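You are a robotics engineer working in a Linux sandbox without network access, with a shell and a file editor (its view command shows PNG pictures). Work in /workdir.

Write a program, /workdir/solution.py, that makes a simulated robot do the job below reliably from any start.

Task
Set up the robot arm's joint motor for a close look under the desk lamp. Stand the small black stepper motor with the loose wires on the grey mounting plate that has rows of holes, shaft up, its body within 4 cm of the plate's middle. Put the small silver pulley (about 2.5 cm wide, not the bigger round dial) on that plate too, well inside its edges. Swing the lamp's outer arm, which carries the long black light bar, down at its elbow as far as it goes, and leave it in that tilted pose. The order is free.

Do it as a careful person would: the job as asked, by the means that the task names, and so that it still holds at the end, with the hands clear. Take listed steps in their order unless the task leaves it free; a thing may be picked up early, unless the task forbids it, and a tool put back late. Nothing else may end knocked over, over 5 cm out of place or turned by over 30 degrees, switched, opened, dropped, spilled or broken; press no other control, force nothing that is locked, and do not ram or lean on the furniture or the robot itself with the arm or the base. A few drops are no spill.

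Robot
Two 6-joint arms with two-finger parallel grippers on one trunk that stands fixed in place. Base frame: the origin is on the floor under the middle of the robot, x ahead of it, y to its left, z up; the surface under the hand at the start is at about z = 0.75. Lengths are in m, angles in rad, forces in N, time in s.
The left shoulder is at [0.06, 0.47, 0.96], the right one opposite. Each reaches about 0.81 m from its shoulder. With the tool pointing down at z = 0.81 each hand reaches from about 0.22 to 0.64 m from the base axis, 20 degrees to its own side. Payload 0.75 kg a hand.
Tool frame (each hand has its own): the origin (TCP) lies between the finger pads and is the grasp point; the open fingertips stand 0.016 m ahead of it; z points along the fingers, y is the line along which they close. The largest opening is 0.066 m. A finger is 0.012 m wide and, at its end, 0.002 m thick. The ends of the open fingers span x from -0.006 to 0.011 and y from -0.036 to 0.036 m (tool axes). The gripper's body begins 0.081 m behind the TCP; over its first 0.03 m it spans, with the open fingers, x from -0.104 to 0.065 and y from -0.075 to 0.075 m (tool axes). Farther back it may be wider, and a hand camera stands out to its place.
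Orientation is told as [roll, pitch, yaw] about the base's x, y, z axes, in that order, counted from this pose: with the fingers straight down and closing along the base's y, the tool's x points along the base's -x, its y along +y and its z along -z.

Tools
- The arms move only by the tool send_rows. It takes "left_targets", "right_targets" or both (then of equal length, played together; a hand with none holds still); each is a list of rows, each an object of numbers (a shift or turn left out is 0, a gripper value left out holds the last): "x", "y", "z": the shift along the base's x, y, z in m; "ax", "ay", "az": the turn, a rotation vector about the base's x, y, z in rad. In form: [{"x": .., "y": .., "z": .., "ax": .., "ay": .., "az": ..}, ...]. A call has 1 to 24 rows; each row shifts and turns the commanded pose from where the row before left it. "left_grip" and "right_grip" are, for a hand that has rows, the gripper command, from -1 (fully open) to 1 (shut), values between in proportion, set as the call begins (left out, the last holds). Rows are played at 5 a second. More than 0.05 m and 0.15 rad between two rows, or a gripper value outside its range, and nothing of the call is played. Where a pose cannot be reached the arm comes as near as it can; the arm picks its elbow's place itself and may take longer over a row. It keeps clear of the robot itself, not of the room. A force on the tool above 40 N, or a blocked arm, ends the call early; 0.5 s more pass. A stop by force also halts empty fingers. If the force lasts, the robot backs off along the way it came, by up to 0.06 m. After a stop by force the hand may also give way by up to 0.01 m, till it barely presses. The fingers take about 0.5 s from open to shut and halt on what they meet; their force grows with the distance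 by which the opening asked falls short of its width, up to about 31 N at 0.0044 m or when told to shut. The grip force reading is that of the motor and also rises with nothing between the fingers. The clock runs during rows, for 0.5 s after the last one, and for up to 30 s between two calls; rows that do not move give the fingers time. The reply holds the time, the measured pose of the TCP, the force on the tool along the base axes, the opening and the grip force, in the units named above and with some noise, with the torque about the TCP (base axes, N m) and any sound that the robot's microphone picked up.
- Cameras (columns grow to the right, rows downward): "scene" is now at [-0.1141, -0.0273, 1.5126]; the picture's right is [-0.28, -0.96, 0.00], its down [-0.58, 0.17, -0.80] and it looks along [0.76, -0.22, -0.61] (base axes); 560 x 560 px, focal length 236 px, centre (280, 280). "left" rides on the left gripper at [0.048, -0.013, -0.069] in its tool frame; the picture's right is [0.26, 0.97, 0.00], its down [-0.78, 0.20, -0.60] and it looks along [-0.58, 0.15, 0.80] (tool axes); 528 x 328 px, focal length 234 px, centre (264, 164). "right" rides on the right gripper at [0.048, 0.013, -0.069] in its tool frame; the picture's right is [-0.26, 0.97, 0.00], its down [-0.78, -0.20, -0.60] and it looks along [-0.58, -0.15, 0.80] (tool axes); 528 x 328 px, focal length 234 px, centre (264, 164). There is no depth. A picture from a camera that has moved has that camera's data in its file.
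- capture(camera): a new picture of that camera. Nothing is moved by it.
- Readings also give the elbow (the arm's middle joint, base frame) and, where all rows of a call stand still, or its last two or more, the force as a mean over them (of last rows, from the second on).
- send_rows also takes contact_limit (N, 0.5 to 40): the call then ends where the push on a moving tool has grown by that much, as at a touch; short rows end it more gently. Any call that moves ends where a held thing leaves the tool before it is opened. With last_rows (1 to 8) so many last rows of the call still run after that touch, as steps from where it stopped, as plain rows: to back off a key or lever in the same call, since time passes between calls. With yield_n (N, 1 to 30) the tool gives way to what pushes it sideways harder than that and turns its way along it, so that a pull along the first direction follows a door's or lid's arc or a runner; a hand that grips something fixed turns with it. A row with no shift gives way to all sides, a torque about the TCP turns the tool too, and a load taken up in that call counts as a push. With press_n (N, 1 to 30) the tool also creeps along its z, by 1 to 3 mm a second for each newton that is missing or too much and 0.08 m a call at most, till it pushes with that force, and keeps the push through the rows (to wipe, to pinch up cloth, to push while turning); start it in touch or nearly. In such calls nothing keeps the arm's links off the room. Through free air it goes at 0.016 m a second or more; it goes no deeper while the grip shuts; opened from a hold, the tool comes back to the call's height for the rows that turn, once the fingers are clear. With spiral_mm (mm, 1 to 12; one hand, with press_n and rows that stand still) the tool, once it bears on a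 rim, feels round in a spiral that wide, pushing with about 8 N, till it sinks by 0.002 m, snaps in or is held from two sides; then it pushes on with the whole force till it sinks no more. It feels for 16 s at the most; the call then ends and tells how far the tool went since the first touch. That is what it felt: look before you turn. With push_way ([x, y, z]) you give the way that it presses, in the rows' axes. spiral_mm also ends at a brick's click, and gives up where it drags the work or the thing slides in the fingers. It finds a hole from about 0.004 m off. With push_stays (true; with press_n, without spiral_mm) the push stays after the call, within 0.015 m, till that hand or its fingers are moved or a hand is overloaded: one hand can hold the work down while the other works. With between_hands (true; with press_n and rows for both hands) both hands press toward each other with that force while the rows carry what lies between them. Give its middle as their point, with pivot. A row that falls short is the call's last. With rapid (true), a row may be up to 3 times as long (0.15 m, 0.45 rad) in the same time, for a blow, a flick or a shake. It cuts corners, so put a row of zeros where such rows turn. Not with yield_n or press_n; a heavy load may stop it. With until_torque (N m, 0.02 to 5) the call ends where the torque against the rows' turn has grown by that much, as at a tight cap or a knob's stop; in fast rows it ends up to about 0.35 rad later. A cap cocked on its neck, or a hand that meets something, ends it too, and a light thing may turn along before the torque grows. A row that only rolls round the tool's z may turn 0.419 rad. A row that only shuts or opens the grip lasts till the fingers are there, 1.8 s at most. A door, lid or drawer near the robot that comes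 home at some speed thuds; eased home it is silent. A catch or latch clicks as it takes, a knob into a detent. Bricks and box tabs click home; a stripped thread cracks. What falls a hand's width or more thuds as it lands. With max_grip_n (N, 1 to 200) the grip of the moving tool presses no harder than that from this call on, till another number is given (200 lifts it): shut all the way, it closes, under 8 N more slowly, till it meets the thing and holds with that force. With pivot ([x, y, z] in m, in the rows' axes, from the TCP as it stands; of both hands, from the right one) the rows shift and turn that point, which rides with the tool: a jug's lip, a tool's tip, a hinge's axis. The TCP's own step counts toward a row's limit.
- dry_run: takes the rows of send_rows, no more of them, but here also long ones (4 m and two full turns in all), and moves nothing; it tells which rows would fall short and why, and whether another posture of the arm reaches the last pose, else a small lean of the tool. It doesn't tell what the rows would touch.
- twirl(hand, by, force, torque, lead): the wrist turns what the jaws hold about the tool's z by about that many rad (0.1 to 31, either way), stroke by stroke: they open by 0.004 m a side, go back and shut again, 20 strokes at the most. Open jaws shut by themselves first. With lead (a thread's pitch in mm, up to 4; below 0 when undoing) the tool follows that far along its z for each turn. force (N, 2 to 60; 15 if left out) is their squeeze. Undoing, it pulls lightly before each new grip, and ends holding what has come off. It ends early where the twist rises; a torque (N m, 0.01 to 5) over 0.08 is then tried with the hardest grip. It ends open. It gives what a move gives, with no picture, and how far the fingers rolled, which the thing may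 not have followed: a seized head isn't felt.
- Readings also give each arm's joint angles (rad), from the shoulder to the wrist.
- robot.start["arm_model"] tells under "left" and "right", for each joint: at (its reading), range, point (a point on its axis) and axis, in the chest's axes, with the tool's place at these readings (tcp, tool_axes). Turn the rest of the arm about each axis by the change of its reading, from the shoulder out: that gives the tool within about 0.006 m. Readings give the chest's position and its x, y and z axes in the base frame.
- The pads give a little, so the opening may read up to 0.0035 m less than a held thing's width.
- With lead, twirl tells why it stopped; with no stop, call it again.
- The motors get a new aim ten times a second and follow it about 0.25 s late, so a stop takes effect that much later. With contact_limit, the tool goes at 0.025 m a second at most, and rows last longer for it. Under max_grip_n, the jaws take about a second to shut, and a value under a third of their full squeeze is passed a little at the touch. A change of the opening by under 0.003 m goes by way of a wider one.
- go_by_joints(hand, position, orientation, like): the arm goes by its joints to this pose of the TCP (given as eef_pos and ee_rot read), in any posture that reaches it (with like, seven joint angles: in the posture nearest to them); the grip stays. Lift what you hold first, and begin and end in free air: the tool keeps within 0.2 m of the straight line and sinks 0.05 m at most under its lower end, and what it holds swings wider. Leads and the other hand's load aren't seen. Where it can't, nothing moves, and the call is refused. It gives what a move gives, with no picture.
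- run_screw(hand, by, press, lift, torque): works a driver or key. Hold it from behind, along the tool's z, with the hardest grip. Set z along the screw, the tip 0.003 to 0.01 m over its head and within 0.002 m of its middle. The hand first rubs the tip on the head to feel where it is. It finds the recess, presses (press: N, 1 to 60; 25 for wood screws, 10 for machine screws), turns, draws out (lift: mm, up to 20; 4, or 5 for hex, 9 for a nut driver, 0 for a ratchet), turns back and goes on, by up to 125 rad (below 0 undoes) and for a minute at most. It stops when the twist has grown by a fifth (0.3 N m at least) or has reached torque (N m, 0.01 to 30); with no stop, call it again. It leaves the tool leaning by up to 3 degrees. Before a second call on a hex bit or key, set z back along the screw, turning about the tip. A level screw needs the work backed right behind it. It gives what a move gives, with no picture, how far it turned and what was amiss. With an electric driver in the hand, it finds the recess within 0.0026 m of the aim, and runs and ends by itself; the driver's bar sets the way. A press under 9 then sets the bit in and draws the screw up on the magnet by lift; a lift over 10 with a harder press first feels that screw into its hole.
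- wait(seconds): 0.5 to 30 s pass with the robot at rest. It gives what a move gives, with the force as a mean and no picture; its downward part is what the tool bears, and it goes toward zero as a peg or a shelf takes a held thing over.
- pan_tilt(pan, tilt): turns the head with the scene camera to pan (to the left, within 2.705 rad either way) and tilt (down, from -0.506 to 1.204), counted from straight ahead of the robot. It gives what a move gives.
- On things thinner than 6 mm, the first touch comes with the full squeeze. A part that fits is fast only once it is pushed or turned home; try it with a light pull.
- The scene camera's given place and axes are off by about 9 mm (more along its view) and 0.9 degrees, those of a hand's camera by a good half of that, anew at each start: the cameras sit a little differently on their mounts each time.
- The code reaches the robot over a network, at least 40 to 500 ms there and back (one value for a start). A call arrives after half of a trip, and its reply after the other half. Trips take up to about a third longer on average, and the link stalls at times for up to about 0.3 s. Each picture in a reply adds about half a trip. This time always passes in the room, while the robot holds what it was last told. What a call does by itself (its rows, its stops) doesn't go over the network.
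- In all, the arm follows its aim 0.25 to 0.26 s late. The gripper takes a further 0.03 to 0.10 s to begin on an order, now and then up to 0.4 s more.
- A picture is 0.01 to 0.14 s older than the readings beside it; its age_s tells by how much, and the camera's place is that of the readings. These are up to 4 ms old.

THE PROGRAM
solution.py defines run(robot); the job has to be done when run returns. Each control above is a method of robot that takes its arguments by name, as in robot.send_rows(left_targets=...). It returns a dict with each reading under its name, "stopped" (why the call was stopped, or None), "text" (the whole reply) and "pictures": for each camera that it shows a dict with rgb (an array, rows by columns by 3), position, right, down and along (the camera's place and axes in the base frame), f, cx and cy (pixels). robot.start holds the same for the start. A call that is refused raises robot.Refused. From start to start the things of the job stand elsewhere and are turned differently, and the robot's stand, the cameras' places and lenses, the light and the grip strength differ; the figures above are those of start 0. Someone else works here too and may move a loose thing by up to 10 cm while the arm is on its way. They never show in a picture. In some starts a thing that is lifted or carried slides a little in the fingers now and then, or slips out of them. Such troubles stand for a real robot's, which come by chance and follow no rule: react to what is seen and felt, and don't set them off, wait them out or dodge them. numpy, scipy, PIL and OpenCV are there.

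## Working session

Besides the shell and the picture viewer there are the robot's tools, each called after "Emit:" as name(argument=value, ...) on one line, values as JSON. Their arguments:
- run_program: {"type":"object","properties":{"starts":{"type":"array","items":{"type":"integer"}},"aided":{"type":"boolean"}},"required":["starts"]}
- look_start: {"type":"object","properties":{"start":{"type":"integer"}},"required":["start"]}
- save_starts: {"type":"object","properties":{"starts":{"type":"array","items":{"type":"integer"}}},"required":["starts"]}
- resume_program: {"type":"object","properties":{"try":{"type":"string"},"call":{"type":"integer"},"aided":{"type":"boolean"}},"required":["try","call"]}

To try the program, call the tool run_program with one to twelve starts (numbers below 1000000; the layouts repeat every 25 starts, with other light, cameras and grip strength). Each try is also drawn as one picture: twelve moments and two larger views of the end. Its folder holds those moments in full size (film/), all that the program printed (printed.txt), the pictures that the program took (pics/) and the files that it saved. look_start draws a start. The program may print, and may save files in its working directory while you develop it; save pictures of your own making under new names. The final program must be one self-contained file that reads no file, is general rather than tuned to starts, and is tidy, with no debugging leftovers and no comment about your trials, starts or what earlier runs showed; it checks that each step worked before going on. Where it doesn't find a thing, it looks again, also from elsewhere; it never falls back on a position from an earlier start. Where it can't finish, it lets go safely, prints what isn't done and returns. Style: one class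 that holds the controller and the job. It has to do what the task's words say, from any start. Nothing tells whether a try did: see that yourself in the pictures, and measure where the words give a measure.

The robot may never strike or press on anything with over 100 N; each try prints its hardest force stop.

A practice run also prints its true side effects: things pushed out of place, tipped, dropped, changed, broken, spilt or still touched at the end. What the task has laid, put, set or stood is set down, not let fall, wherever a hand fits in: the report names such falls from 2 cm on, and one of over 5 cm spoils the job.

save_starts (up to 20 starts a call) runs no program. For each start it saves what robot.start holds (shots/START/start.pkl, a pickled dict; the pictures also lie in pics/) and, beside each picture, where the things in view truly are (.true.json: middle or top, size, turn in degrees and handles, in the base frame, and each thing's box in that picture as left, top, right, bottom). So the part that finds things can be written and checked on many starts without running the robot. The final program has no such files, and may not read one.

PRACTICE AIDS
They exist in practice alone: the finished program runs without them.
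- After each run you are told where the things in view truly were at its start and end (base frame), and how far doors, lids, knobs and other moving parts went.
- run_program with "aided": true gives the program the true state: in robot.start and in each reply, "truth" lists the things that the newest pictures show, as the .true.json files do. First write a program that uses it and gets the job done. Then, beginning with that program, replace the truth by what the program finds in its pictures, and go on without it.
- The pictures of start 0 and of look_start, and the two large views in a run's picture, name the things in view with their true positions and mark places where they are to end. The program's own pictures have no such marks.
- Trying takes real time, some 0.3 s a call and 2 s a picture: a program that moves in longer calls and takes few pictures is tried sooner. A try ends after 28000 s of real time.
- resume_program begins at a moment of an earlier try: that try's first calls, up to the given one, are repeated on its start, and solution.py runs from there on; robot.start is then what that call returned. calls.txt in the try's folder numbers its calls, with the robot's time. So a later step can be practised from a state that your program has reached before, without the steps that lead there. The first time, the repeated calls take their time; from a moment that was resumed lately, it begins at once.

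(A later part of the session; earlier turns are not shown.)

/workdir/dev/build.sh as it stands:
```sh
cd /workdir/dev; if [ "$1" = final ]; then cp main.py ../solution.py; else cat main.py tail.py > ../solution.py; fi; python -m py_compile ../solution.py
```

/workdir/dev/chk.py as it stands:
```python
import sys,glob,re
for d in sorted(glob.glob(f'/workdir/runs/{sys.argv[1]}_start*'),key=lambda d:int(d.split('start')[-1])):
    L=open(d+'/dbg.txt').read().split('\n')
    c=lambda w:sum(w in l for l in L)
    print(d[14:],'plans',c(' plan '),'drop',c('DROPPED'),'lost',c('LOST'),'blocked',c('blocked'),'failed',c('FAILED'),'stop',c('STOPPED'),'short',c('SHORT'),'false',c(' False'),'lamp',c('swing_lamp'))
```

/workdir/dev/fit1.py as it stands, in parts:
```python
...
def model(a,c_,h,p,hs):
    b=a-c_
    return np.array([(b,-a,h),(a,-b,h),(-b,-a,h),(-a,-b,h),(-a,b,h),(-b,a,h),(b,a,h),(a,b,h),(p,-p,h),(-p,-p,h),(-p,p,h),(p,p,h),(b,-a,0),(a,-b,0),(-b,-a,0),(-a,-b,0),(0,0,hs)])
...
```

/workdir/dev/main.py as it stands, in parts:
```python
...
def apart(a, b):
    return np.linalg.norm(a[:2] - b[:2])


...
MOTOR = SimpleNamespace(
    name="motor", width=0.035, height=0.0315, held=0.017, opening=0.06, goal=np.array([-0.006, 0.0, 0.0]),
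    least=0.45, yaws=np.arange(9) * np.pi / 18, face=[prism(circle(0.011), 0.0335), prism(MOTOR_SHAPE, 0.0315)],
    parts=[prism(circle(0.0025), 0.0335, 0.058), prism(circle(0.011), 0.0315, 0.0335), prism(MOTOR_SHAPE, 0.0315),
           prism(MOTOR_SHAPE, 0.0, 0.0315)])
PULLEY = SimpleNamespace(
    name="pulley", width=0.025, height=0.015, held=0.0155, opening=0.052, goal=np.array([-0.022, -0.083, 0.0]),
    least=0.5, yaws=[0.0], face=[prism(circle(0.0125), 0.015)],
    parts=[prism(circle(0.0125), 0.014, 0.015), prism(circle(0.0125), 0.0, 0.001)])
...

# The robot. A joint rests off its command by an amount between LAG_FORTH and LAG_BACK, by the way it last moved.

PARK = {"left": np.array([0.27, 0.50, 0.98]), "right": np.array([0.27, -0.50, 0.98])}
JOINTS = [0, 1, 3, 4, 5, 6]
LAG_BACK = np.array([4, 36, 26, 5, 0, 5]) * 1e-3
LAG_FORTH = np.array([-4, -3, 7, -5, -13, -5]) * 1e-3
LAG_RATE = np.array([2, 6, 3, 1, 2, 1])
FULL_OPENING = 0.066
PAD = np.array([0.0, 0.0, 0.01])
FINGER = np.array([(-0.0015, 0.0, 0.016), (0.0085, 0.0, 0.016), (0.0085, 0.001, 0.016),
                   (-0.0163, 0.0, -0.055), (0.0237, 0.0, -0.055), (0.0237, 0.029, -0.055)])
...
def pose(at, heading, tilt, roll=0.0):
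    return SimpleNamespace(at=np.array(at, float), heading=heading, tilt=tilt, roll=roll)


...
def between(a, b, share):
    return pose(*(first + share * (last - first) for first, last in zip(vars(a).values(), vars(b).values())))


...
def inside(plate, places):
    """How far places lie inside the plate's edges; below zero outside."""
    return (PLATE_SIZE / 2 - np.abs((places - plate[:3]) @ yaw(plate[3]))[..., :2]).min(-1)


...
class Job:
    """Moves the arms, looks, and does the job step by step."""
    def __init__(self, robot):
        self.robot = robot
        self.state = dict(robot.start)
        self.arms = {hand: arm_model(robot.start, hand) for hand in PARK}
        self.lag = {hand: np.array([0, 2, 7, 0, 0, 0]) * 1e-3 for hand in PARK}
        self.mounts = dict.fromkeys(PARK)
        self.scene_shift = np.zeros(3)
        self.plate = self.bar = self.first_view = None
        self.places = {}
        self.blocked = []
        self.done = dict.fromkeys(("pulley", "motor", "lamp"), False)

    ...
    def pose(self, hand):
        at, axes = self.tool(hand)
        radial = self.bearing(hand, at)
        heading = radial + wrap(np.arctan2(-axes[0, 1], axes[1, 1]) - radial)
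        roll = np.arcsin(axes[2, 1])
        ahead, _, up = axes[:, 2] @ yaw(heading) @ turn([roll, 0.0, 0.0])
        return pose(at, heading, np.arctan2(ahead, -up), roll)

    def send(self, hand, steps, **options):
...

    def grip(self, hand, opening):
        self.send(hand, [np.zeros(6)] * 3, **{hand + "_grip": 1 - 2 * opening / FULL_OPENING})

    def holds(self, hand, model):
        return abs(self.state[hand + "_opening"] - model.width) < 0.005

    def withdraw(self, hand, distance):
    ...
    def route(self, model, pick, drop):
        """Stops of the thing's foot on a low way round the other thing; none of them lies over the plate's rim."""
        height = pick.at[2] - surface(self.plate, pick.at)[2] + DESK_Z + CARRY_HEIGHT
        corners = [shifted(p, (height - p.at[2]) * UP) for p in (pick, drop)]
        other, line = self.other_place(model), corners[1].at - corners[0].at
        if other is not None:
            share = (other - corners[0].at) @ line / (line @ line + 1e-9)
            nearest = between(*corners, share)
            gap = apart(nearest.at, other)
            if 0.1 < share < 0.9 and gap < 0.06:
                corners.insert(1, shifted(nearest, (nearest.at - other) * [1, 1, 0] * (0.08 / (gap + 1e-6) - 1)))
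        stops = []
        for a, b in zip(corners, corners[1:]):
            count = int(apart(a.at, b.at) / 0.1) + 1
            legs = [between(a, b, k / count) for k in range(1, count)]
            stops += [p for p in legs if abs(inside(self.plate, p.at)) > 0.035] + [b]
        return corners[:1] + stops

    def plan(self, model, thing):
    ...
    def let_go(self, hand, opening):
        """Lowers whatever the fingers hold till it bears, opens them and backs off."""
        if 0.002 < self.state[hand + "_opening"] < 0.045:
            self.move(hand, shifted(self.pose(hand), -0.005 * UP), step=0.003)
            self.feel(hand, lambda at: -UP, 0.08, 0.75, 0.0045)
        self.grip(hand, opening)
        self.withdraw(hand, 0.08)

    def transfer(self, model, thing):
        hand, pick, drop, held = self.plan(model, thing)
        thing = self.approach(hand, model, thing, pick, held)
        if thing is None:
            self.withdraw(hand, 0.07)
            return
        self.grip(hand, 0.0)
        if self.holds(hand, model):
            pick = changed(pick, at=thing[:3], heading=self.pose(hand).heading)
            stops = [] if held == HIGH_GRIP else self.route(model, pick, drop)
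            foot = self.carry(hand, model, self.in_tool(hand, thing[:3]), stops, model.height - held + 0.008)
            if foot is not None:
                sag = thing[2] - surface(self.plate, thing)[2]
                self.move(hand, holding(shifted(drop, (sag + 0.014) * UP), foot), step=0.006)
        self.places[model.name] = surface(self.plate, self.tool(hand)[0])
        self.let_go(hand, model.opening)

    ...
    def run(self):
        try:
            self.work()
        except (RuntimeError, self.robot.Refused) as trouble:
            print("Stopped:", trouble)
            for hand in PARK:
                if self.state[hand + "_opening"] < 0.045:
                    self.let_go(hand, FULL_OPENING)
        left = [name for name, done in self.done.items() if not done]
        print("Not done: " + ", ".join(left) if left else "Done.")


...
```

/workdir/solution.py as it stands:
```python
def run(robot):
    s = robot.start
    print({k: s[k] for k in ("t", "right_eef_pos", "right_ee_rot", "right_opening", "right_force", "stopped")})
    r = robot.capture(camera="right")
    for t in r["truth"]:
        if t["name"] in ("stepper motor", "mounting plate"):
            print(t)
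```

```bash
cd /workdir && sh dev/build.sh final; for d in runs/01[137]_* runs/02[2-5]_*; do grep -B3 -H "DROPPED" $d/dbg.txt | grep -E " move |STOPPED" | tail -4 | sed 's/runs.//; s/.dbg.txt//' | cut -c1-150; done
```

```text
011_start8-  45.5 STOPPED stopped in row 1 (right hand): the held thing left the tool; the commanded pose is now the measured one
011_start8-  47.0 move r [544, -207, 804] h0.50 t0.30 e[-60, -62, 1] F[7.2, 3.9, 1.0] o0.0 FAILED
013_start15- 111.0 move r [418, 39, 803] h0.92 t0.55 e[-1, 2, -2] F[-3.8, -4.3, -8.8] o0.0062 
013_start16- 141.1 move r [391, 47, 802] h1.03 t0.45 e[-1, 1, 0] F[14.7, 21.9, -8.5] o0.0347 
013_start16- 144.1 move r [484, -27, 802] h0.85 t0.45 e[-20, 19, 8] F[-26.1, -11.2, 5.1] o0.0041 
013_start17- 190.7 move r [362, 37, 799] h1.15 t0.45 e[0, 1, 1] F[10.7, 15.6, -7.1] o0.0361 
013_start17- 194.5 move r [447, -44, 799] h0.93 t0.45 e[2, 0, 2] F[13.8, 15.4, -1.8] o0.0039 
013_start20- 181.4 STOPPED stopped in row 1 (right hand): the force on the tool passed its limit at 40 N (the readings are from after the stop); the c
013_start20- 183.2 move r [472, 85, 808] h1.05 t0.55 e[1, -1, -2] F[-21.9, -27.0, 2.8] o0.0343 FAILED
013_start20- 236.8 move r [548, -1, 809] h0.84 t0.60 e[3, 1, 7] F[19.8, 17.8, -7.9] o0.0347 
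013_start20- 239.6 move r [624, -86, 809] h0.65 t0.60 e[1, 4, 14] F[-24.2, -15.0, 3.6] o0.0035 
017_start17- 172.3 move r [413, 37, 801] h1.06 t0.45 e[0, -2, -4] F[-0.3, 0.3, -8.5] o0.0357 
017_start17- 226.4 move r [415, 38, 802] h0.93 t0.45 e[-1, -1, -4] F[1.4, 1.7, -7.7] o0.0357 
017_start8-  75.5 move l [292, 111, 807] h-1.17 t0.00 e[-2, 2, -3] F[-0.6, 2.5, -11.2] o0.0345 
017_start8-  80.7 move l [350, 76, 809] h-0.10 t0.00 e[-1, 0, 2] F[-10.6, 13.4, 2.6] o0.0038 
017_start8- 111.3 move l [357, 72, 807] h-0.79 t0.00 e[0, 2, -1] F[-1.7, 1.2, -8.0] o0.0354 
022_start25- 101.4 move l [338, 21, 805] h-0.03 t0.00 e[-1, 1, -4] F[0.8, 0.0, -9.8] o0.0344 
022_start25- 106.8 move l [410, 40, 805] h0.97 t0.00 e[-2, -2, 4] F[-13.0, 16.3, 0.1] o0.0042 
022_start32-  86.2 move l [379, 159, 805] h-0.89 t0.00 e[-2, 2, -3] F[-1.7, 3.1, -10.9] o0.0346 
022_start32-  92.1 move l [396, 99, 805] h0.04 t0.00 e[-1, 2, 1] F[-13.7, 15.9, 2.1] o0.004 
022_start32- 129.9 move l [400, 94, 806] h-0.07 t0.00 e[-2, 2, -3] F[-3.0, 3.0, -8.9] o0.036 
024_start31- 110.9 move r [392, -171, 810] h1.66 t0.30 e[1, -1, 0] F[-11.2, -7.1, 4.4] o0.0237 
024_start32-  37.3 move r [597, -174, 809] h0.50 t0.30 e[0, 0, -1] F[-21.1, -11.2, 1.4] o0.0237 
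025_start46-  33.7 move r [609, -194, 807] h0.46 t0.30 e[-1, -1, -3] F[-18.8, -9.4, 2.1] o0.0237 
025_start46- 139.0 move r [416, 25, 806] h0.85 t0.50 e[-3, -3, -3] F[-2.4, -2.0, -2.4] o0.0034 
025_start59-  80.9 move r [326, -56, 807] h0.34 t0.50 e[0, -1, 1] F[2.7, 3.2, -1.9] o0.0036 
```

```bash
cd /workdir && cp dev/main.py dev/main_v26.py && python - <<'E'
p='dev/main.py'; s=open(p).read()
def rep(a,b):
    global s
    assert s.count(a)==1,(s.count(a),a); s=s.replace(a,b)
rep('''        self.mounts = dict.fromkeys(PARK)
''','''        self.asked = dict.fromkeys(PARK, FULL_OPENING)
        self.mounts = dict.fromkeys(PARK)
''')
rep('''    def grip(self, hand, opening):
        self.send(''','''    def grip(self, hand, opening):
        self.asked[hand] = opening
        self.send(''')
rep('''    def holds(self, hand, model):
        return abs(self.state[hand + "_opening"] - model.width) < 0.005
''','''    def loaded(self, hand):
        return self.state[hand + "_opening"] > self.asked[hand] + 0.003

    def holds(self, hand, model):
        return abs(self.state[hand + "_opening"] - model.width) < 0.005
''')
rep('''        if 0.002 < self.state[hand + "_opening"] < 0.045:
''','''        if self.loaded(hand):
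''')
rep('''                if self.state[hand + "_opening"] < 0.045:
''','''                if self.loaded(hand):
''')
rep('''        self.grip(hand, 0.0)
''','''        self.grip(hand, model.width - SQUEEZE)
''')
rep('''# The robot. A joint rests off its command by an amount between LAG_FORTH and LAG_BACK, by the way it last moved.
''','''# The robot. A joint rests off its command by an amount between LAG_FORTH and LAG_BACK, by the way it last moved.
# SQUEEZE gives the full grip, yet keeps the fingers from catching the motor's shaft if its body slips out.
''')
rep('''FULL_OPENING = 0.066
''','''FULL_OPENING = 0.066
SQUEEZE = 0.01
''')
rep('''        """Stops of the thing's foot on a low way round the other thing; none of them lies over the plate's rim."""
''','''        """Stops of the thing's foot on a low way round the other thing: one before the plate's rim, none over it."""
''')
rep('''        stops = []
        for a, b in zip(corners, corners[1:]):
            count = int(apart(a.at, b.at) / 0.1) + 1
            legs = [between(a, b, k / count) for k in range(1, count)]
            stops += [p for p in legs if abs(inside(self.plate, p.at)) > 0.035] + [b]
        return corners[:1] + stops
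''','''        stops = corners[:1]
        for a, b in zip(corners, corners[1:]):
            way = [between(a, b, share) for share in np.linspace(0.0, 1.0, 40)]
            clear = np.abs(inside(self.plate, np.array([p.at for p in way]))) > 0.04
            for p, here, ahead in zip(way, clear, clear[1:]):
                if here and apart(p.at, stops[-1].at) > (0.1 if ahead else 0.02) and apart(p.at, b.at) > 0.04:
                    stops.append(p)
            stops.append(b)
        return stops
''')
open(p,'w').write(s)
E
awk 'length>120{print FILENAME": "FNR": "length}' dev/main.py; sh dev/build.sh; python - <<'E'
import sys; sys.path.insert(0,'/workdir/dev')
from main import *
J=Job.__new__(Job); J.plate=np.array([0.626,-0.097,0.766,0,0,0]); J.places={'pulley':np.array([0.6,-0.18,0.766]),'motor':np.array([0.39,0.1,0.75])}
for m,a,b in ((MOTOR,[0.41,0.04,0.745],[0.62,-0.097,0.766]),(MOTOR,[0.3,0.14,0.745],[0.62,-0.097,0.766]),(MOTOR,[0.3,0.14,0.745],[0.41,0.04,0.75]),(PULLEY,[0.25,-0.3,0.745],[0.6,-0.18,0.766]),(PULLEY,[0.47,-0.2,0.745],[0.6,-0.18,0.766]),(MOTOR,[0.41,0.04,0.745],[0.41,0.04,0.75])):
    print([(p.at*1000).round().astype(int).tolist() for p in J.route(m,pose(a,1,0.5),pose(b,0.6,0.5))])
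E
```

```text
[[410, 40, 779], [480, -6, 779], [566, -62, 779], [620, -97, 779]]
[[300, 140, 779], [382, 79, 779], [464, 18, 779], [481, 6, 779], [563, -54, 779], [620, -97, 779]]
[[300, 140, 779], [376, 71, 779], [410, 40, 779]]
[[250, -300, 779], [349, -266, 779], [447, -232, 779], [474, -223, 779], [600, -180, 779]]
[[470, -200, 779], [600, -180, 779]]
[[410, 40, 779], [410, 40, 779]]
```

Emit:
run_program(starts=[207], aided=true)

```text
start 207: the program ran to its end; ended at 202 s after 166 calls; force stops 1, the hardest at 40 N; side effects: none; picture: runs/028_start207/film.png
truly, at the start (base frame, m): stepper motor middle [0.424, 0.133, 0.766], turned -46.0 degrees; mounting plate top [0.626, -0.097, 0.766], turned -90.0 degrees; large pulley middle [0.447, -0.283, 0.757], turned 13.0 degrees; lamp head middle [0.559, -0.298, 1.253], turned to -25.0 degrees (shut -25.0, open 25.0); bolt middle [0.3, -0.62, 0.759], turned -10.0 degrees; nut middle [0.375, -0.615, 0.754], turned -90.0 degrees; run switch middle [0.367, -0.711, 0.794], turned to -22.0 degrees (shut -22.0, open 22.0); bolt middle [0.29, -0.655, 0.759], turned 7.0 degrees; steel parts dish middle [0.36, 0.66, 0.771], turned -90.0 degrees; nut middle [0.385, -0.645, 0.754], turned -70.0 degrees
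truly, at the end (base frame, m): stepper motor middle [0.645, -0.053, 0.782], turned 40.0 degrees; mounting plate top [0.626, -0.097, 0.766], turned -90.0 degrees; large pulley middle [0.6, -0.187, 0.773], turned 19.0 degrees; lamp head middle [0.633, -0.298, 1.104], turned to 25.0 degrees (shut -25.0, open 25.0); bolt middle [0.3, -0.62, 0.759], turned -10.0 degrees; bolt middle [0.29, -0.655, 0.759], turned 7.0 degrees; nut middle [0.375, -0.615, 0.754], turned -90.0 degrees; nut middle [0.385, -0.645, 0.754], turned -70.0 degrees; run switch middle [0.367, -0.711, 0.794], turned to -22.0 degrees (shut -22.0, open 22.0); steel parts dish middle [0.36, 0.66, 0.771], turned -90.0 degrees; washer middle [0.42, -0.62, 0.751], turned -90.0 degrees; washer middle [0.44, -0.65, 0.751], turned -90.0 degrees; motor test jig middle [0.385, -0.76, 0.78], turned -90.0 degrees; test disc middle [0.385, -0.8, 0.822], turned to -0.0 degrees (shut 0.0, open 360.0); supply lead middle [0.57, -0.631, 0.753]; supply lead middle [0.612, -0.616, 0.753]
truly, parts that move: lamp head turns from -25 (shut) to 25 (open) degrees: -25 at the start, -25 to 25 on the way, 25 at the end; run switch turns from -22 (shut) to 22 (open) degrees: -22 at the start, -22 to -22 on the way, -22 at the end; kitchen scale tare button slides from 0 (shut) to 2 (open) mm: -0 at the start, -0 to -0 on the way, -0 at the end; motor shaft turns from 0 (shut) to 360 (open) degrees: 0 at the start, 0 to 0 on the way, -0 at the end; test disc turns from 0 (shut) to 360 (open) degrees: -0 at the start, -0 to -0 on the way, -0 at the end; upper door latch turns from 0 (shut) to 90 (open) degrees: 0 at the start, 0 to 0 on the way, 0 at the end; right arrow key slides from 0 (shut) to 4 (open) mm: -0 at the start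, -0 to -0 on the way, -0 at the end; down arrow key slides from 0 (shut) to 4 (open) mm: -0 at the start, -0 to -0 on the way, -0 at the end
Done.
```

```bash
cd /workdir && grep -E "plan|grip|STOPPED|DROPPED|LOST|feel|carry" runs/028_start207/dbg.txt | cut -c1-230; grep -B8 -A8 "DROPPED" runs/028_start207/dbg.txt | cut -c1-200
```

```text
  10.2 plan pulley right [446, -286, 744] h0.40 t0.30 -> [606, -186, 766] h0.48 t0.30 held 0.015 dry 0 
  12.3 grip ('right', 0.052) 0.0518
  24.1 grip ('right', 0.015000000000000001) 0.0236
  31.0 carry foot [-2, -1, 28]
  40.3 feel True [598, -190, 795] [3.8, 3.1, 2.6, 0.1, 0.0] Fz 10.3 -> [599, -191, 785]
  41.8 grip ('right', 0.052) 0.0516
  52.2 plan motor left [384, 167, 745] h-0.87 t0.00 -> [410, 40, 750] h0.97 t0.00 held 0.017 dry 0 
  56.6 grip ('left', 0.06) 0.0599
  66.2 grip ('left', 0.025) 0.0345
  75.5 carry foot [-1, 1, 29]
  88.1 feel True [412, 33, 786] [4.6, 2.1, 3.1, 2.1, 1.4, 2.0, 0.1] Fz 10.1 -> [412, 32, 770]
  89.6 grip ('left', 0.06) 0.0607
 101.9 plan motor right [418, 35, 743] h1.01 t0.50 -> [613, -101, 766] h0.64 t0.50 held 0.017 dry 0 
 103.5 grip ('right', 0.06) 0.0595
 116.0 grip ('right', 0.025) 0.0346
 125.4 carry foot [8, -1, 26]
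 135.0 feel True [609, -102, 797] [3.4, 1.8, 1.3, 2.8, 0.1] Fz 6.1 -> [612, -101, 787]
 136.5 grip ('right', 0.06) 0.0604
 147.8 grip ('right', 0.066) 0.0658
 191.0 STOPPED stopped in row 2 (right hand): the force on the tool passed its limit at 40 N (the readings are from after the stop); the commanded pose is now the measured one
 193.1 feel True [566, -209, 1177] [3.4, 1.1, 2.0, 2.4, 3.5, 2.2, 1.7, 2.6, 4.0, 2.0, 2.1, 2.6, 2.5, 2.6, 2.3, 2.2, 2.6, 3.3, 1.3, 1.9, 1.3, 2.1, 2.3, 1.6, 1.4, 1.6, 1.9, 1.6, 0.2, 0.0, 0.0] Fz 8.4 -> [615, -208, 1116]
```

Emit:
run_program(starts=[46,59,32,25,17,8,20,16], aided=true)

```text
start 46: the program ran to its end; ended at 199 s after 155 calls; force stops 0; side effects: none; picture: runs/029_start46/film.png
truly, at the start (base frame, m): stepper motor middle [0.441, 0.002, 0.766], turned -71.0 degrees; mounting plate top [0.626, -0.097, 0.766], turned -90.0 degrees; large pulley middle [0.299, -0.157, 0.757], turned -90.0 degrees; lamp head middle [0.559, -0.298, 1.253], turned to -25.0 degrees (shut -25.0, open 25.0); bolt middle [0.3, -0.62, 0.759], turned -10.0 degrees; nut middle [0.375, -0.615, 0.754], turned -90.0 degrees; bolt middle [0.29, -0.655, 0.759], turned 7.0 degrees; steel parts dish middle [0.36, 0.66, 0.771], turned -90.0 degrees; nut middle [0.385, -0.645, 0.754], turned -70.0 degrees; washer middle [0.42, -0.62, 0.751], turned -90.0 degrees
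truly, at the end (base frame, m): stepper motor middle [0.648, -0.041, 0.782], turned 40.0 degrees; mounting plate top [0.626, -0.097, 0.766], turned -90.0 degrees; large pulley middle [0.607, -0.191, 0.773], turned -113.0 degrees; lamp head middle [0.633, -0.298, 1.104], turned to 25.0 degrees (shut -25.0, open 25.0); bolt middle [0.3, -0.62, 0.759], turned -10.0 degrees; bolt middle [0.29, -0.655, 0.759], turned 7.0 degrees; nut middle [0.375, -0.615, 0.754], turned -90.0 degrees; nut middle [0.385, -0.645, 0.754], turned -70.0 degrees; run switch middle [0.367, -0.711, 0.794], turned to -22.0 degrees (shut -22.0, open 22.0); washer middle [0.42, -0.62, 0.751], turned -90.0 degrees; steel parts dish middle [0.36, 0.66, 0.771], turned -90.0 degrees; washer middle [0.44, -0.65, 0.751], turned -90.0 degrees; motor test jig middle [0.385, -0.76, 0.78], turned -90.0 degrees; test disc middle [0.385, -0.8, 0.822], turned to -0.0 degrees (shut 0.0, open 360.0); supply lead middle [0.57, -0.631, 0.753]; supply lead middle [0.612, -0.616, 0.753]
truly, parts that move: lamp head turns from -25 (shut) to 25 (open) degrees: -25 at the start, -25 to 25 on the way, 25 at the end; kitchen scale tare button slides from 0 (shut) to 2 (open) mm: -0 at the start, -0 to -0 on the way, -0 at the end; test disc turns from 0 (shut) to 360 (open) degrees: -0 at the start, -0 to -0 on the way, -0 at the end; motor shaft turns from 0 (shut) to 360 (open) degrees: 0 at the start, 0 to 0 on the way, -0 at the end; right alt key slides from 0 (shut) to 4 (open) mm: -0 at the start, -0 to -0 on the way, -0 at the end; space key slides from 0 (shut) to 4 (open) mm: -0 at the start, -0 to -0 on the way, -0 at the end; zero key slides from 0 (shut) to 4 (open) mm: -0 at the start, -0 to -0 on the way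, -0 at the end; nine key slides from 0 (shut) to 4 (open) mm: -0 at the start, -0 to -0 on the way, -0 at the end
Done.

start 59: the program ran to its end; ended at 169 s after 118 calls; force stops 0; side effects: none; picture: runs/029_start59/film.png
truly, at the start (base frame, m): stepper motor middle [0.372, -0.025, 0.766], turned 14.0 degrees; mounting plate top [0.626, -0.147, 0.766], turned -90.0 degrees; large pulley middle [0.487, -0.308, 0.757], turned -168.0 degrees; lamp head middle [0.559, -0.348, 1.253], turned to -25.0 degrees (shut -25.0, open 25.0); steel parts dish middle [0.36, 0.61, 0.771], turned -90.0 degrees; bolt middle [0.3, -0.67, 0.759], turned -10.0 degrees
truly, at the end (base frame, m): stepper motor middle [0.654, -0.102, 0.782], turned 27.0 degrees; mounting plate top [0.626, -0.147, 0.766], turned -90.0 degrees; large pulley middle [0.589, -0.213, 0.773], turned -165.0 degrees; lamp head middle [0.633, -0.348, 1.104], turned to 25.0 degrees (shut -25.0, open 25.0); steel parts dish middle [0.36, 0.61, 0.771], turned -90.0 degrees; bolt middle [0.3, -0.67, 0.759], turned -10.0 degrees; nut middle [0.375, -0.665, 0.754], turned -90.0 degrees; bolt middle [0.29, -0.705, 0.759], turned 7.0 degrees; washer middle [0.42, -0.67, 0.751], turned -90.0 degrees; kitchen scale tare button middle [0.284, 0.755, 0.769], slid to -0.0 (shut 0.0, open 0.002); washer middle [0.44, -0.7, 0.751], turned -90.0 degrees; motor test jig middle [0.385, -0.81, 0.78], turned -90.0 degrees; kitchen scale middle [0.37, 0.81, 0.759], turned -90.0 degrees; test disc middle [0.385, -0.85, 0.822], turned to -0.0 degrees (shut 0.0, open 360.0); supply lead middle [0.57, -0.681, 0.753]; supply lead middle [0.612, -0.666, 0.753]
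truly, parts that move: lamp head turns from -25 (shut) to 25 (open) degrees: -25 at the start, -25 to 25 on the way, 25 at the end; kitchen scale tare button slides from 0 (shut) to 2 (open) mm: -0 at the start, -0 to -0 on the way, -0 at the end; test disc turns from 0 (shut) to 360 (open) degrees: -0 at the start, -0 to -0 on the way, -0 at the end; upper door latch turns from 0 (shut) to 90 (open) degrees: 0 at the start, 0 to 0 on the way, 0 at the end; space key slides from 0 (shut) to 4 (open) mm: -0 at the start, -0 to -0 on the way, -0 at the end; page up key slides from 0 (shut) to 4 (open) mm: -0 at the start, -0 to -0 on the way, -0 at the end; right arrow key slides from 0 (shut) to 4 (open) mm: -0 at the start, -0 to -0 on the way, -0 at the end; down arrow key slides from 0 (shut) to 4 (open) mm: -0 at the start, -0 to -0 on the way, -0 at the end
Done.

start 32: the program ran to its end; ended at 231 s after 150 calls; force stops 0; side effects: none; picture: runs/029_start32/film.png
truly, at the start (base frame, m): stepper motor middle [0.424, 0.133, 0.766], turned -46.0 degrees; mounting plate top [0.626, -0.097, 0.766], turned -90.0 degrees; large pulley middle [0.447, -0.283, 0.757], turned 13.0 degrees; lamp head middle [0.559, -0.298, 1.253], turned to -25.0 degrees (shut -25.0, open 25.0); bolt middle [0.3, -0.62, 0.759], turned -10.0 degrees; nut middle [0.375, -0.615, 0.754], turned -90.0 degrees; run switch middle [0.367, -0.711, 0.794], turned to -22.0 degrees (shut -22.0, open 22.0); bolt middle [0.29, -0.655, 0.759], turned 7.0 degrees; steel parts dish middle [0.36, 0.66, 0.771], turned -90.0 degrees; nut middle [0.385, -0.645, 0.754], turned -70.0 degrees
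truly, at the end (base frame, m): stepper motor middle [0.656, -0.054, 0.782], turned 37.0 degrees; mounting plate top [0.626, -0.097, 0.766], turned -90.0 degrees; large pulley middle [0.599, -0.168, 0.773], turned 21.0 degrees; lamp head middle [0.633, -0.298, 1.104], turned to 25.0 degrees (shut -25.0, open 25.0); bolt middle [0.3, -0.62, 0.759], turned -10.0 degrees; bolt middle [0.29, -0.655, 0.759], turned 7.0 degrees; nut middle [0.375, -0.615, 0.754], turned -90.0 degrees; nut middle [0.385, -0.645, 0.754], turned -70.0 degrees; run switch middle [0.367, -0.711, 0.794], turned to -22.0 degrees (shut -22.0, open 22.0); washer middle [0.42, -0.62, 0.751], turned -90.0 degrees; steel parts dish middle [0.36, 0.66, 0.771], turned -90.0 degrees; washer middle [0.44, -0.65, 0.751], turned -90.0 degrees; motor test jig middle [0.385, -0.76, 0.78], turned -90.0 degrees; test disc middle [0.385, -0.8, 0.822], turned to -0.0 degrees (shut 0.0, open 360.0); supply lead middle [0.57, -0.631, 0.753]; supply lead middle [0.612, -0.616, 0.753]
truly, parts that move: lamp head turns from -25 (shut) to 25 (open) degrees: -25 at the start, -25 to 25 on the way, 25 at the end; run switch turns from -22 (shut) to 22 (open) degrees: -22 at the start, -22 to -22 on the way, -22 at the end; kitchen scale tare button slides from 0 (shut) to 2 (open) mm: -0 at the start, -0 to -0 on the way, -0 at the end; motor shaft turns from 0 (shut) to 360 (open) degrees: 0 at the start, 0 to 0 on the way, -0 at the end; test disc turns from 0 (shut) to 360 (open) degrees: -0 at the start, -0 to -0 on the way, -0 at the end; right arrow key slides from 0 (shut) to 4 (open) mm: -0 at the start, -0 to -0 on the way, -0 at the end; down arrow key slides from 0 (shut) to 4 (open) mm: -0 at the start,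 -0 to -0 on the way, -0 at the end; lower door latch turns from 0 (shut) to 90 (open) degrees: -0 at the start, -0 to -0 on the way, -0 at the end
Done.

start 25: the program ran to its end; ended at 224 s after 154 calls; force stops 0; side effects: none; picture: runs/029_start25/film.png
truly, at the start (base frame, m): stepper motor middle [0.389, 0.034, 0.766], turned 1.0 degrees; mounting plate top [0.626, -0.097, 0.766], turned -90.0 degrees; large pulley middle [0.39, -0.067, 0.757], turned 114.0 degrees; lamp head middle [0.559, -0.298, 1.253], turned to -25.0 degrees (shut -25.0, open 25.0); bolt middle [0.3, -0.62, 0.759], turned -10.0 degrees; nut middle [0.375, -0.615, 0.754], turned -90.0 degrees; run switch middle [0.367, -0.711, 0.794], turned to -22.0 degrees (shut -22.0, open 22.0); bolt middle [0.29, -0.655, 0.759], turned 7.0 degrees; steel parts dish middle [0.36, 0.66, 0.771], turned -90.0 degrees; nut middle [0.385, -0.645, 0.754], turned -70.0 degrees
truly, at the end (base frame, m): stepper motor middle [0.656, -0.051, 0.782], turned 40.0 degrees; mounting plate top [0.626, -0.097, 0.766], turned -90.0 degrees; large pulley middle [0.605, -0.195, 0.773], turned 89.0 degrees; lamp head middle [0.633, -0.298, 1.104], turned to 25.0 degrees (shut -25.0, open 25.0); bolt middle [0.3, -0.62, 0.759], turned -10.0 degrees; bolt middle [0.29, -0.655, 0.759], turned 7.0 degrees; nut middle [0.375, -0.615, 0.754], turned -90.0 degrees; run switch middle [0.367, -0.711, 0.794], turned to -22.0 degrees (shut -22.0, open 22.0); washer middle [0.42, -0.62, 0.751], turned -90.0 degrees; steel parts dish middle [0.36, 0.66, 0.771], turned -90.0 degrees; washer middle [0.44, -0.65, 0.751], turned -90.0 degrees; motor test jig middle [0.385, -0.76, 0.78],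 turned -90.0 degrees; test disc middle [0.385, -0.8, 0.822], turned to -0.0 degrees (shut 0.0, open 360.0); supply lead middle [0.57, -0.631, 0.753]; supply lead middle [0.612, -0.616, 0.753]
truly, parts that move: lamp head turns from -25 (shut) to 25 (open) degrees: -25 at the start, -25 to 25 on the way, 25 at the end; run switch turns from -22 (shut) to 22 (open) degrees: -22 at the start, -22 to -22 on the way, -22 at the end; kitchen scale tare button slides from 0 (shut) to 2 (open) mm: -0 at the start, -0 to -0 on the way, -0 at the end; test disc turns from 0 (shut) to 360 (open) degrees: -0 at the start, -0 to -0 on the way, -0 at the end; space key slides from 0 (shut) to 4 (open) mm: -0 at the start, -0 to -0 on the way, -0 at the end; right arrow key slides from 0 (shut) to 4 (open) mm: -0 at the start, -0 to -0 on the way, -0 at the end; right alt key slides from 0 (shut) to 4 (open) mm: -0 at the start, -0 to -0 on the way, -0 at the end; system key slides from 0 (shut) to 4 (open) mm: -0 at the start, -0 to -0 on the way, -0 at the end
Done.

start 17: the program ran to its end; ended at 247 s after 144 calls; force stops 0; side effects: none; picture: runs/029_start17/film.png
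truly, at the start (base frame, m): stepper motor middle [0.415, 0.042, 0.766], turned 153.0 degrees; mounting plate top [0.626, -0.197, 0.766], turned -90.0 degrees; large pulley middle [0.404, -0.308, 0.757], turned -134.0 degrees; lamp head middle [0.559, -0.398, 1.253], turned to -25.0 degrees (shut -25.0, open 25.0); steel parts dish middle [0.36, 0.56, 0.771], turned -90.0 degrees
truly, at the end (base frame, m): stepper motor middle [0.662, -0.171, 0.782], turned 26.0 degrees; mounting plate top [0.626, -0.197, 0.766], turned -90.0 degrees; large pulley middle [0.618, -0.286, 0.773], turned -124.0 degrees; lamp head middle [0.635, -0.398, 1.106], turned to 25.0 degrees (shut -25.0, open 25.0); steel parts dish middle [0.36, 0.56, 0.771], turned -90.0 degrees; kitchen scale tare button middle [0.284, 0.705, 0.769], slid to -0.0 (shut 0.0, open 0.002); bolt middle [0.3, -0.72, 0.759], turned -10.0 degrees; bolt middle [0.29, -0.755, 0.759], turned 7.0 degrees; kitchen scale middle [0.37, 0.76, 0.759], turned -90.0 degrees; run switch middle [0.367, -0.811, 0.794], turned to -22.0 degrees (shut -22.0, open 22.0); motor test jig middle [0.385, -0.86, 0.78], turned -90.0 degrees; supply lead middle [0.57, -0.731, 0.753]; test disc middle [0.385, -0.9, 0.822], turned to -0.0 degrees (shut 0.0, open 360.0)
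truly, parts that move: lamp head turns from -25 (shut) to 25 (open) degrees: -25 at the start, -25 to 25 on the way, 25 at the end; kitchen scale tare button slides from 0 (shut) to 2 (open) mm: -0 at the start, -0 to -0 on the way, -0 at the end; run switch turns from -22 (shut) to 22 (open) degrees: -22 at the start, -22 to -22 on the way, -22 at the end; motor shaft turns from 0 (shut) to 360 (open) degrees: 0 at the start, 0 to 0 on the way, 0 at the end; left arrow key slides from 0 (shut) to 4 (open) mm: -0 at the start, -0 to -0 on the way, -0 at the end; down arrow key slides from 0 (shut) to 4 (open) mm: -0 at the start, -0 to -0 on the way, -0 at the end; right ctrl key slides from 0 (shut) to 4 (open) mm: -0 at the start, -0 to -0 on the way, -0 at the end; right arrow key slides from 0 (shut) to 4 (open) mm: -0 at the start, -0 to -0 on the way, -0 at the end
Done.

start 8: the program ran to its end; ended at 204 s after 149 calls; force stops 0; side effects: none; picture: runs/029_start8/film.png
truly, at the start (base frame, m): stepper motor middle [0.325, 0.075, 0.766], turned -66.0 degrees; mounting plate top [0.626, -0.097, 0.766], turned -90.0 degrees; large pulley middle [0.481, -0.268, 0.757], turned -134.0 degrees; lamp head middle [0.559, -0.298, 1.253], turned to -25.0 degrees (shut -25.0, open 25.0); bolt middle [0.3, -0.62, 0.759], turned -10.0 degrees; nut middle [0.375, -0.615, 0.754], turned -90.0 degrees; bolt middle [0.29, -0.655, 0.759], turned 7.0 degrees; steel parts dish middle [0.36, 0.66, 0.771], turned -90.0 degrees; nut middle [0.385, -0.645, 0.754], turned -70.0 degrees
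truly, at the end (base frame, m): stepper motor middle [0.653, -0.051, 0.782], turned 38.0 degrees; mounting plate top [0.626, -0.097, 0.766], turned -90.0 degrees; large pulley middle [0.599, -0.152, 0.773], turned -109.0 degrees; lamp head middle [0.633, -0.298, 1.104], turned to 25.0 degrees (shut -25.0, open 25.0); bolt middle [0.3, -0.62, 0.759], turned -10.0 degrees; bolt middle [0.29, -0.655, 0.759], turned 7.0 degrees; nut middle [0.375, -0.615, 0.754], turned -90.0 degrees; nut middle [0.385, -0.645, 0.754], turned -70.0 degrees; run switch middle [0.367, -0.711, 0.794], turned to -22.0 degrees (shut -22.0, open 22.0); washer middle [0.42, -0.62, 0.751], turned -90.0 degrees; washer middle [0.44, -0.65, 0.751], turned -90.0 degrees; motor test jig middle [0.385, -0.76, 0.78], turned -90.0 degrees; test disc middle [0.385, -0.8, 0.822], turned to -0.0 degrees (shut 0.0, open 360.0); supply lead middle [0.57, -0.631, 0.753]; supply lead middle [0.612, -0.616, 0.753]
truly, parts that move: lamp head turns from -25 (shut) to 25 (open) degrees: -25 at the start, -25 to 25 on the way, 25 at the end; kitchen scale tare button slides from 0 (shut) to 2 (open) mm: -0 at the start, -0 to -0 on the way, -0 at the end; test disc turns from 0 (shut) to 360 (open) degrees: -0 at the start, -0 to -0 on the way, -0 at the end; right shift key slides from 0 (shut) to 4 (open) mm: -0 at the start, -0 to -0 on the way, -0 at the end; enter key slides from 0 (shut) to 4 (open) mm: -0 at the start, -0 to -0 on the way, -0 at the end; space key slides from 0 (shut) to 4 (open) mm: -0 at the start, -0 to -0 on the way, -0 at the end; page up key slides from 0 (shut) to 4 (open) mm: -0 at the start, -0 to -0 on the way, -0 at the end; right arrow key slides from 0 (shut) to 4 (open)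 mm: -0 at the start, -0 to -0 on the way, -0 at the end
Done.

start 20: the program ran to its end; ended at 189 s after 153 calls; force stops 0; side effects: none; picture: runs/029_start20/film.png
truly, at the start (base frame, m): stepper motor middle [0.427, 0.212, 0.766], turned 26.0 degrees; mounting plate top [0.626, -0.097, 0.766], turned -90.0 degrees; large pulley middle [0.466, -0.165, 0.757], turned -20.0 degrees; lamp head middle [0.559, -0.298, 1.253], turned to -25.0 degrees (shut -25.0, open 25.0); bolt middle [0.3, -0.62, 0.759], turned -10.0 degrees; nut middle [0.375, -0.615, 0.754], turned -90.0 degrees; bolt middle [0.29, -0.655, 0.759], turned 7.0 degrees; steel parts dish middle [0.36, 0.66, 0.771], turned -90.0 degrees; nut middle [0.385, -0.645, 0.754], turned -70.0 degrees; washer middle [0.42, -0.62, 0.751], turned -90.0 degrees
truly, at the end (base frame, m): stepper motor middle [0.661, -0.045, 0.782], turned 35.0 degrees; mounting plate top [0.626, -0.097, 0.766], turned -90.0 degrees; large pulley middle [0.614, -0.173, 0.773], turned -36.0 degrees; lamp head middle [0.633, -0.298, 1.104], turned to 25.0 degrees (shut -25.0, open 25.0); bolt middle [0.3, -0.62, 0.759], turned -10.0 degrees; bolt middle [0.29, -0.655, 0.759], turned 7.0 degrees; nut middle [0.375, -0.615, 0.754], turned -90.0 degrees; nut middle [0.385, -0.645, 0.754], turned -70.0 degrees; washer middle [0.42, -0.62, 0.751], turned -90.0 degrees; steel parts dish middle [0.36, 0.66, 0.771], turned -90.0 degrees; washer middle [0.44, -0.65, 0.751], turned -90.0 degrees; motor test jig middle [0.385, -0.76, 0.78], turned -90.0 degrees; test disc middle [0.385, -0.8, 0.822], turned to -0.0 degrees (shut 0.0, open 360.0); supply lead middle [0.57, -0.631, 0.753]; supply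 lead middle [0.612, -0.616, 0.753]; kitchen scale middle [0.37, 0.86, 0.759], turned -90.0 degrees
truly, parts that move: lamp head turns from -25 (shut) to 25 (open) degrees: -25 at the start, -25 to 25 on the way, 25 at the end; kitchen scale tare button slides from 0 (shut) to 2 (open) mm: -0 at the start, -0 to -0 on the way, -0 at the end; motor shaft turns from 0 (shut) to 360 (open) degrees: 0 at the start, 0 to 0 on the way, 0 at the end; test disc turns from 0 (shut) to 360 (open) degrees: -0 at the start, -0 to -0 on the way, -0 at the end; space key slides from 0 (shut) to 4 (open) mm: -0 at the start, -0 to -0 on the way, -0 at the end; letter n key slides from 0 (shut) to 4 (open) mm: -0 at the start, -0 to -0 on the way, -0 at the end; letter j key slides from 0 (shut) to 4 (open) mm: -0 at the start, -0 to -0 on the way, -0 at the end; upper door latch turns from 0 (shut) to 90 (open) degrees: 0 at the start, 0 to 0 on the way, 0 at the end
Done.

start 16: the program ran to its end; ended at 237 s after 241 calls; force stops 0; side effects: none; picture: runs/029_start16/film.png
truly, at the start (base frame, m): stepper motor middle [0.378, 0.142, 0.766], turned -36.0 degrees; mounting plate top [0.576, -0.097, 0.766], turned -90.0 degrees; large pulley middle [0.286, -0.281, 0.757], turned -159.0 degrees; lamp head middle [0.509, -0.298, 1.253], turned to -25.0 degrees (shut -25.0, open 25.0); nut middle [0.325, -0.615, 0.754], turned -90.0 degrees; bolt middle [0.25, -0.62, 0.759], turned -10.0 degrees; steel parts dish middle [0.31, 0.66, 0.771], turned -90.0 degrees; washer middle [0.37, -0.62, 0.751], turned -90.0 degrees; upper door latch middle [0.679, -0.465, 0.934], turned to 0.0 degrees (shut 0.0, open 90.0); nut middle [0.335, -0.645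, 0.754], turned -70.0 degrees; bolt middle [0.24, -0.655, 0.759], turned 7.0 degrees
truly, at the end (base frame, m): stepper motor middle [0.615, -0.059, 0.782], turned 34.0 degrees; mounting plate top [0.576, -0.097, 0.766], turned -90.0 degrees; large pulley middle [0.534, -0.168, 0.773], turned -125.0 degrees; lamp head middle [0.583, -0.298, 1.104], turned to 25.0 degrees (shut -25.0, open 25.0); bolt middle [0.25, -0.62, 0.759], turned -10.0 degrees; nut middle [0.325, -0.615, 0.754], turned -90.0 degrees; bolt middle [0.24, -0.655, 0.759], turned 7.0 degrees; washer middle [0.37, -0.62, 0.751], turned -90.0 degrees; nut middle [0.335, -0.645, 0.754], turned -70.0 degrees; steel parts dish middle [0.31, 0.66, 0.771], turned -90.0 degrees; run switch middle [0.317, -0.711, 0.794], turned to -22.0 degrees (shut -22.0, open 22.0); washer middle [0.39, -0.65, 0.751], turned -90.0 degrees; motor test jig middle [0.335, -0.76, 0.78], turned -90.0 degrees; test disc middle [0.335, -0.8, 0.822], turned to -0.0 degrees (shut 0.0, open 360.0); supply lead middle [0.52, -0.631, 0.753]; supply lead middle [0.562, -0.616, 0.753]
truly, parts that move: lamp head turns from -25 (shut) to 25 (open) degrees: -25 at the start, -25 to 25 on the way, 25 at the end; upper door latch turns from 0 (shut) to 90 (open) degrees: 0 at the start, 0 to 0 on the way, 0 at the end; kitchen scale tare button slides from 0 (shut) to 2 (open) mm: -0 at the start, -0 to -0 on the way, -0 at the end; motor shaft turns from 0 (shut) to 360 (open) degrees: 0 at the start, 0 to 0 on the way, 0 at the end; test disc turns from 0 (shut) to 360 (open) degrees: -0 at the start, -0 to -0 on the way, -0 at the end; lower door latch turns from 0 (shut) to 90 (open) degrees: -0 at the start, -0 to -0 on the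 way, -0 at the end; right arrow key slides from 0 (shut) to 4 (open) mm: -0 at the start, -0 to -0 on the way, -0 at the end; down arrow key slides from 0 (shut) to 4 (open) mm: -0 at the start, -0 to -0 on the way, -0 at the end
Done.
```

```bash
cd /workdir && python dev/chk.py 029; for d in runs/029_*; do grep -q DROPPED $d/dbg.txt && { echo == $d; grep -B4 -A7 "DROPPED" $d/dbg.txt | cut -c1-170; }; done
```

```text
029_start8 plans 3 drop 0 lost 0 blocked 0 failed 0 stop 0 short 0 false 0 lamp 1
029_start16 plans 6 drop 1 lost 1 blocked 0 failed 0 stop 0 short 0 false 0 lamp 1
029_start17 plans 3 drop 0 lost 0 blocked 0 failed 0 stop 0 short 0 false 0 lamp 1
029_start20 plans 3 drop 0 lost 0 blocked 0 failed 0 stop 0 short 0 false 0 lamp 1
029_start25 plans 4 drop 1 lost 1 blocked 0 failed 1 stop 1 short 0 false 0 lamp 1
029_start32 plans 3 drop 0 lost 0 blocked 0 failed 0 stop 0 short 0 false 0 lamp 1
029_start46 plans 3 drop 1 lost 0 blocked 0 failed 0 stop 0 short 0 false 0 lamp 1
029_start59 plans 2 drop 0 lost 0 blocked 0 failed 0 stop 0 short 0 false 0 lamp 1
== runs/029_start16
 132.8   find motor near [397, 45, 744] -> [397, 44, 744, 1018, -30, -53] sup 0.78 true ([396, 37, 750], 54.0, 0)
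 132.8 approach miss [0, 0, -1]
 134.9 grip ('right', 0.025) 0.0348
 136.1 move r [395, 41, 803] h1.02 t0.50 e[1, -1, -2] F[-2.6, -3.2, -7.8] o0.0246 
 136.1 carry DROPPED
 137.4 grip ('right', 0.06) 0.0597
 139.2 move r [367, -7, 863] h1.01 t0.50 e[0, 1, 2] F[9.3, 15.5, -4.5] o0.0597 
 143.0 move r [270, -500, 980] h0.00 t0.00 e[1, 2, 10] F[-3.6, 1.4, -8.9] o0.0597 
 146.6 move l [376, 66, 900] h-0.91 t0.00 e[3, -1, -5] F[-10.9, 16.5, -2.2] o0.0606 
 146.6   find motor near [396, 40, 750] -> [404, 34, 745, 959, -13, -46] sup 0.69 true ([400, 37, 750], 52.0, 0)
 153.9 move l [270, 500, 980] h0.00 t0.00 e[-1, -2, 4] F[10.5, 1.1, 0.9] o0.0606 
 153.9 plan motor right [404, 34, 745] h0.96 t0.50 -> [577, -96, 766] h0.68 t0.50 held 0.017 dry 0 
== runs/029_start25
  96.0 move l [338, 18, 806] h-0.02 t0.00 e[-1, 0, -3] F[-0.8, -0.5, -11.5] o0.0344 
  96.0   find motor near [335, 18, 778] -> [336, 20, 778, -24, -14, -2] sup 0.68 true ([335, 22, 780], 1.0, 1)
  96.0 STOPPED stopped in row 13 (left hand): the held thing left the tool; the commanded pose is now the measured one
 100.3 move l [411, 40, 806] h0.97 t0.00 e[-24, -7, 5] F[6.9, -8.8, 0.8] o0.025 FAILED
 100.3 carry DROPPED
 102.0 grip ('left', 0.06) 0.06
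 104.0 move l [369, 21, 890] h0.63 t0.01 e[-4, -3, 5] F[0.8, -0.6, -8.3] o0.06 
 107.5 move l [368, 59, 900] h-0.93 t0.00 e[2, 1, 0] F[15.1, -20.3, -0.6] o0.06 
 107.5   find motor near [387, 33, 750] -> [366, 19, 747, 353, -43, -12] sup 0.72 true ([368, 26, 750], 23.0, 0)
 114.2 move l [270, 500, 980] h0.00 t0.00 e[-2, 3, 12] F[9.0, 2.2, -1.4] o0.06 
 114.2 plan motor right [366, 19, 747] h0.35 t0.50 -> [622, -96, 766] h0.64 t0.50 held 0.017 dry 0 
 116.0 grip ('right', 0.06) 0.0595
== runs/029_start46
  27.5 move r [484, -180, 807] h0.60 t0.30 e[0, -2, -1] F[-11.9, -7.9, 2.3] o0.0237 
  27.5   find pulley near [486, -182, 779] -> [487, -182, 779, -25, 24, 8] sup 0.77 true ([480, -180, 783], 1)
  30.4 move r [610, -194, 808] h0.46 t0.30 e[-2, 0, -2] F[-19.2, -9.0, 2.5] o0.0237 
  30.4   find pulley near [610, -195, 779] -> [613, -192, 776, 29, 122, -24] sup 0.58 true ([603, -193, 783], 1)
  30.4 carry DROPPED
  31.8 move r [607, -194, 801] h0.46 t0.30 e[2, 0, 1] F[4.1, 2.6, 3.7] o0.0237 
  40.2 feel True [609, -194, 802] [4.0, 3.6, 2.0, 1.2, 2.6, 0.1] Fz 8.8 -> [612, -193, 788]
  41.6 grip ('right', 0.052) 0.0513
  43.5 move r [573, -213, 857] h0.45 t0.31 e[-5, -1, -6] F[17.2, 8.7, -4.1] o0.0513 
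  44.7 move r [561, -218, 910] h0.47 t0.15 e[2, 2, 2] F[-17.3, -8.2, -2.3] o0.0513 
  44.7   find pulley near [607, -194, 766] -> [607, -184, 763, 13, 22, 18] sup 0.58 true ([607, -191, 766], 0)
  48.5 move r [270, -500, 980] h0.00 t0.00 e[1, 1, -13] F[10.0, -0.6, 0.8] o0.0513 
```

```bash
cd /workdir && sh dev/build.sh final && cmp dev/main.py solution.py && diff dev/main_v26.py solution.py
```

```text
87a88
> # SQUEEZE gives the full grip, yet keeps the fingers from catching the motor's shaft if its body slips out.
94a96
> SQUEEZE = 0.01
491a494
>         self.asked = dict.fromkeys(PARK, FULL_OPENING)
576a580
>         self.asked[hand] = opening
578a583,585
>     def loaded(self, hand):
>         return self.state[hand + "_opening"] > self.asked[hand] + 0.003
> 
749c756
<         """Stops of the thing's foot on a low way round the other thing; none of them lies over the plate's rim."""
---
>         """Stops of the thing's foot on a low way round the other thing: one before the plate's rim, none over it."""
759c766
<         stops = []
---
>         stops = corners[:1]
761,764c768,774
<             count = int(apart(a.at, b.at) / 0.1) + 1
<             legs = [between(a, b, k / count) for k in range(1, count)]
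<             stops += [p for p in legs if abs(inside(self.plate, p.at)) > 0.035] + [b]
<         return corners[:1] + stops
---
>             way = [between(a, b, share) for share in np.linspace(0.0, 1.0, 40)]
>             clear = np.abs(inside(self.plate, np.array([p.at for p in way]))) > 0.04
>             for p, here, ahead in zip(way, clear, clear[1:]):
>                 if here and apart(p.at, stops[-1].at) > (0.1 if ahead else 0.02) and apart(p.at, b.at) > 0.04:
>                     stops.append(p)
>             stops.append(b)
>         return stops
836c846
<         if 0.002 < self.state[hand + "_opening"] < 0.045:
---
>         if self.loaded(hand):
848c858
<         self.grip(hand, 0.0)
---
>         self.grip(hand, model.width - SQUEEZE)
921c931
<                 if self.state[hand + "_opening"] < 0.045:
---
>                 if self.loaded(hand):
```

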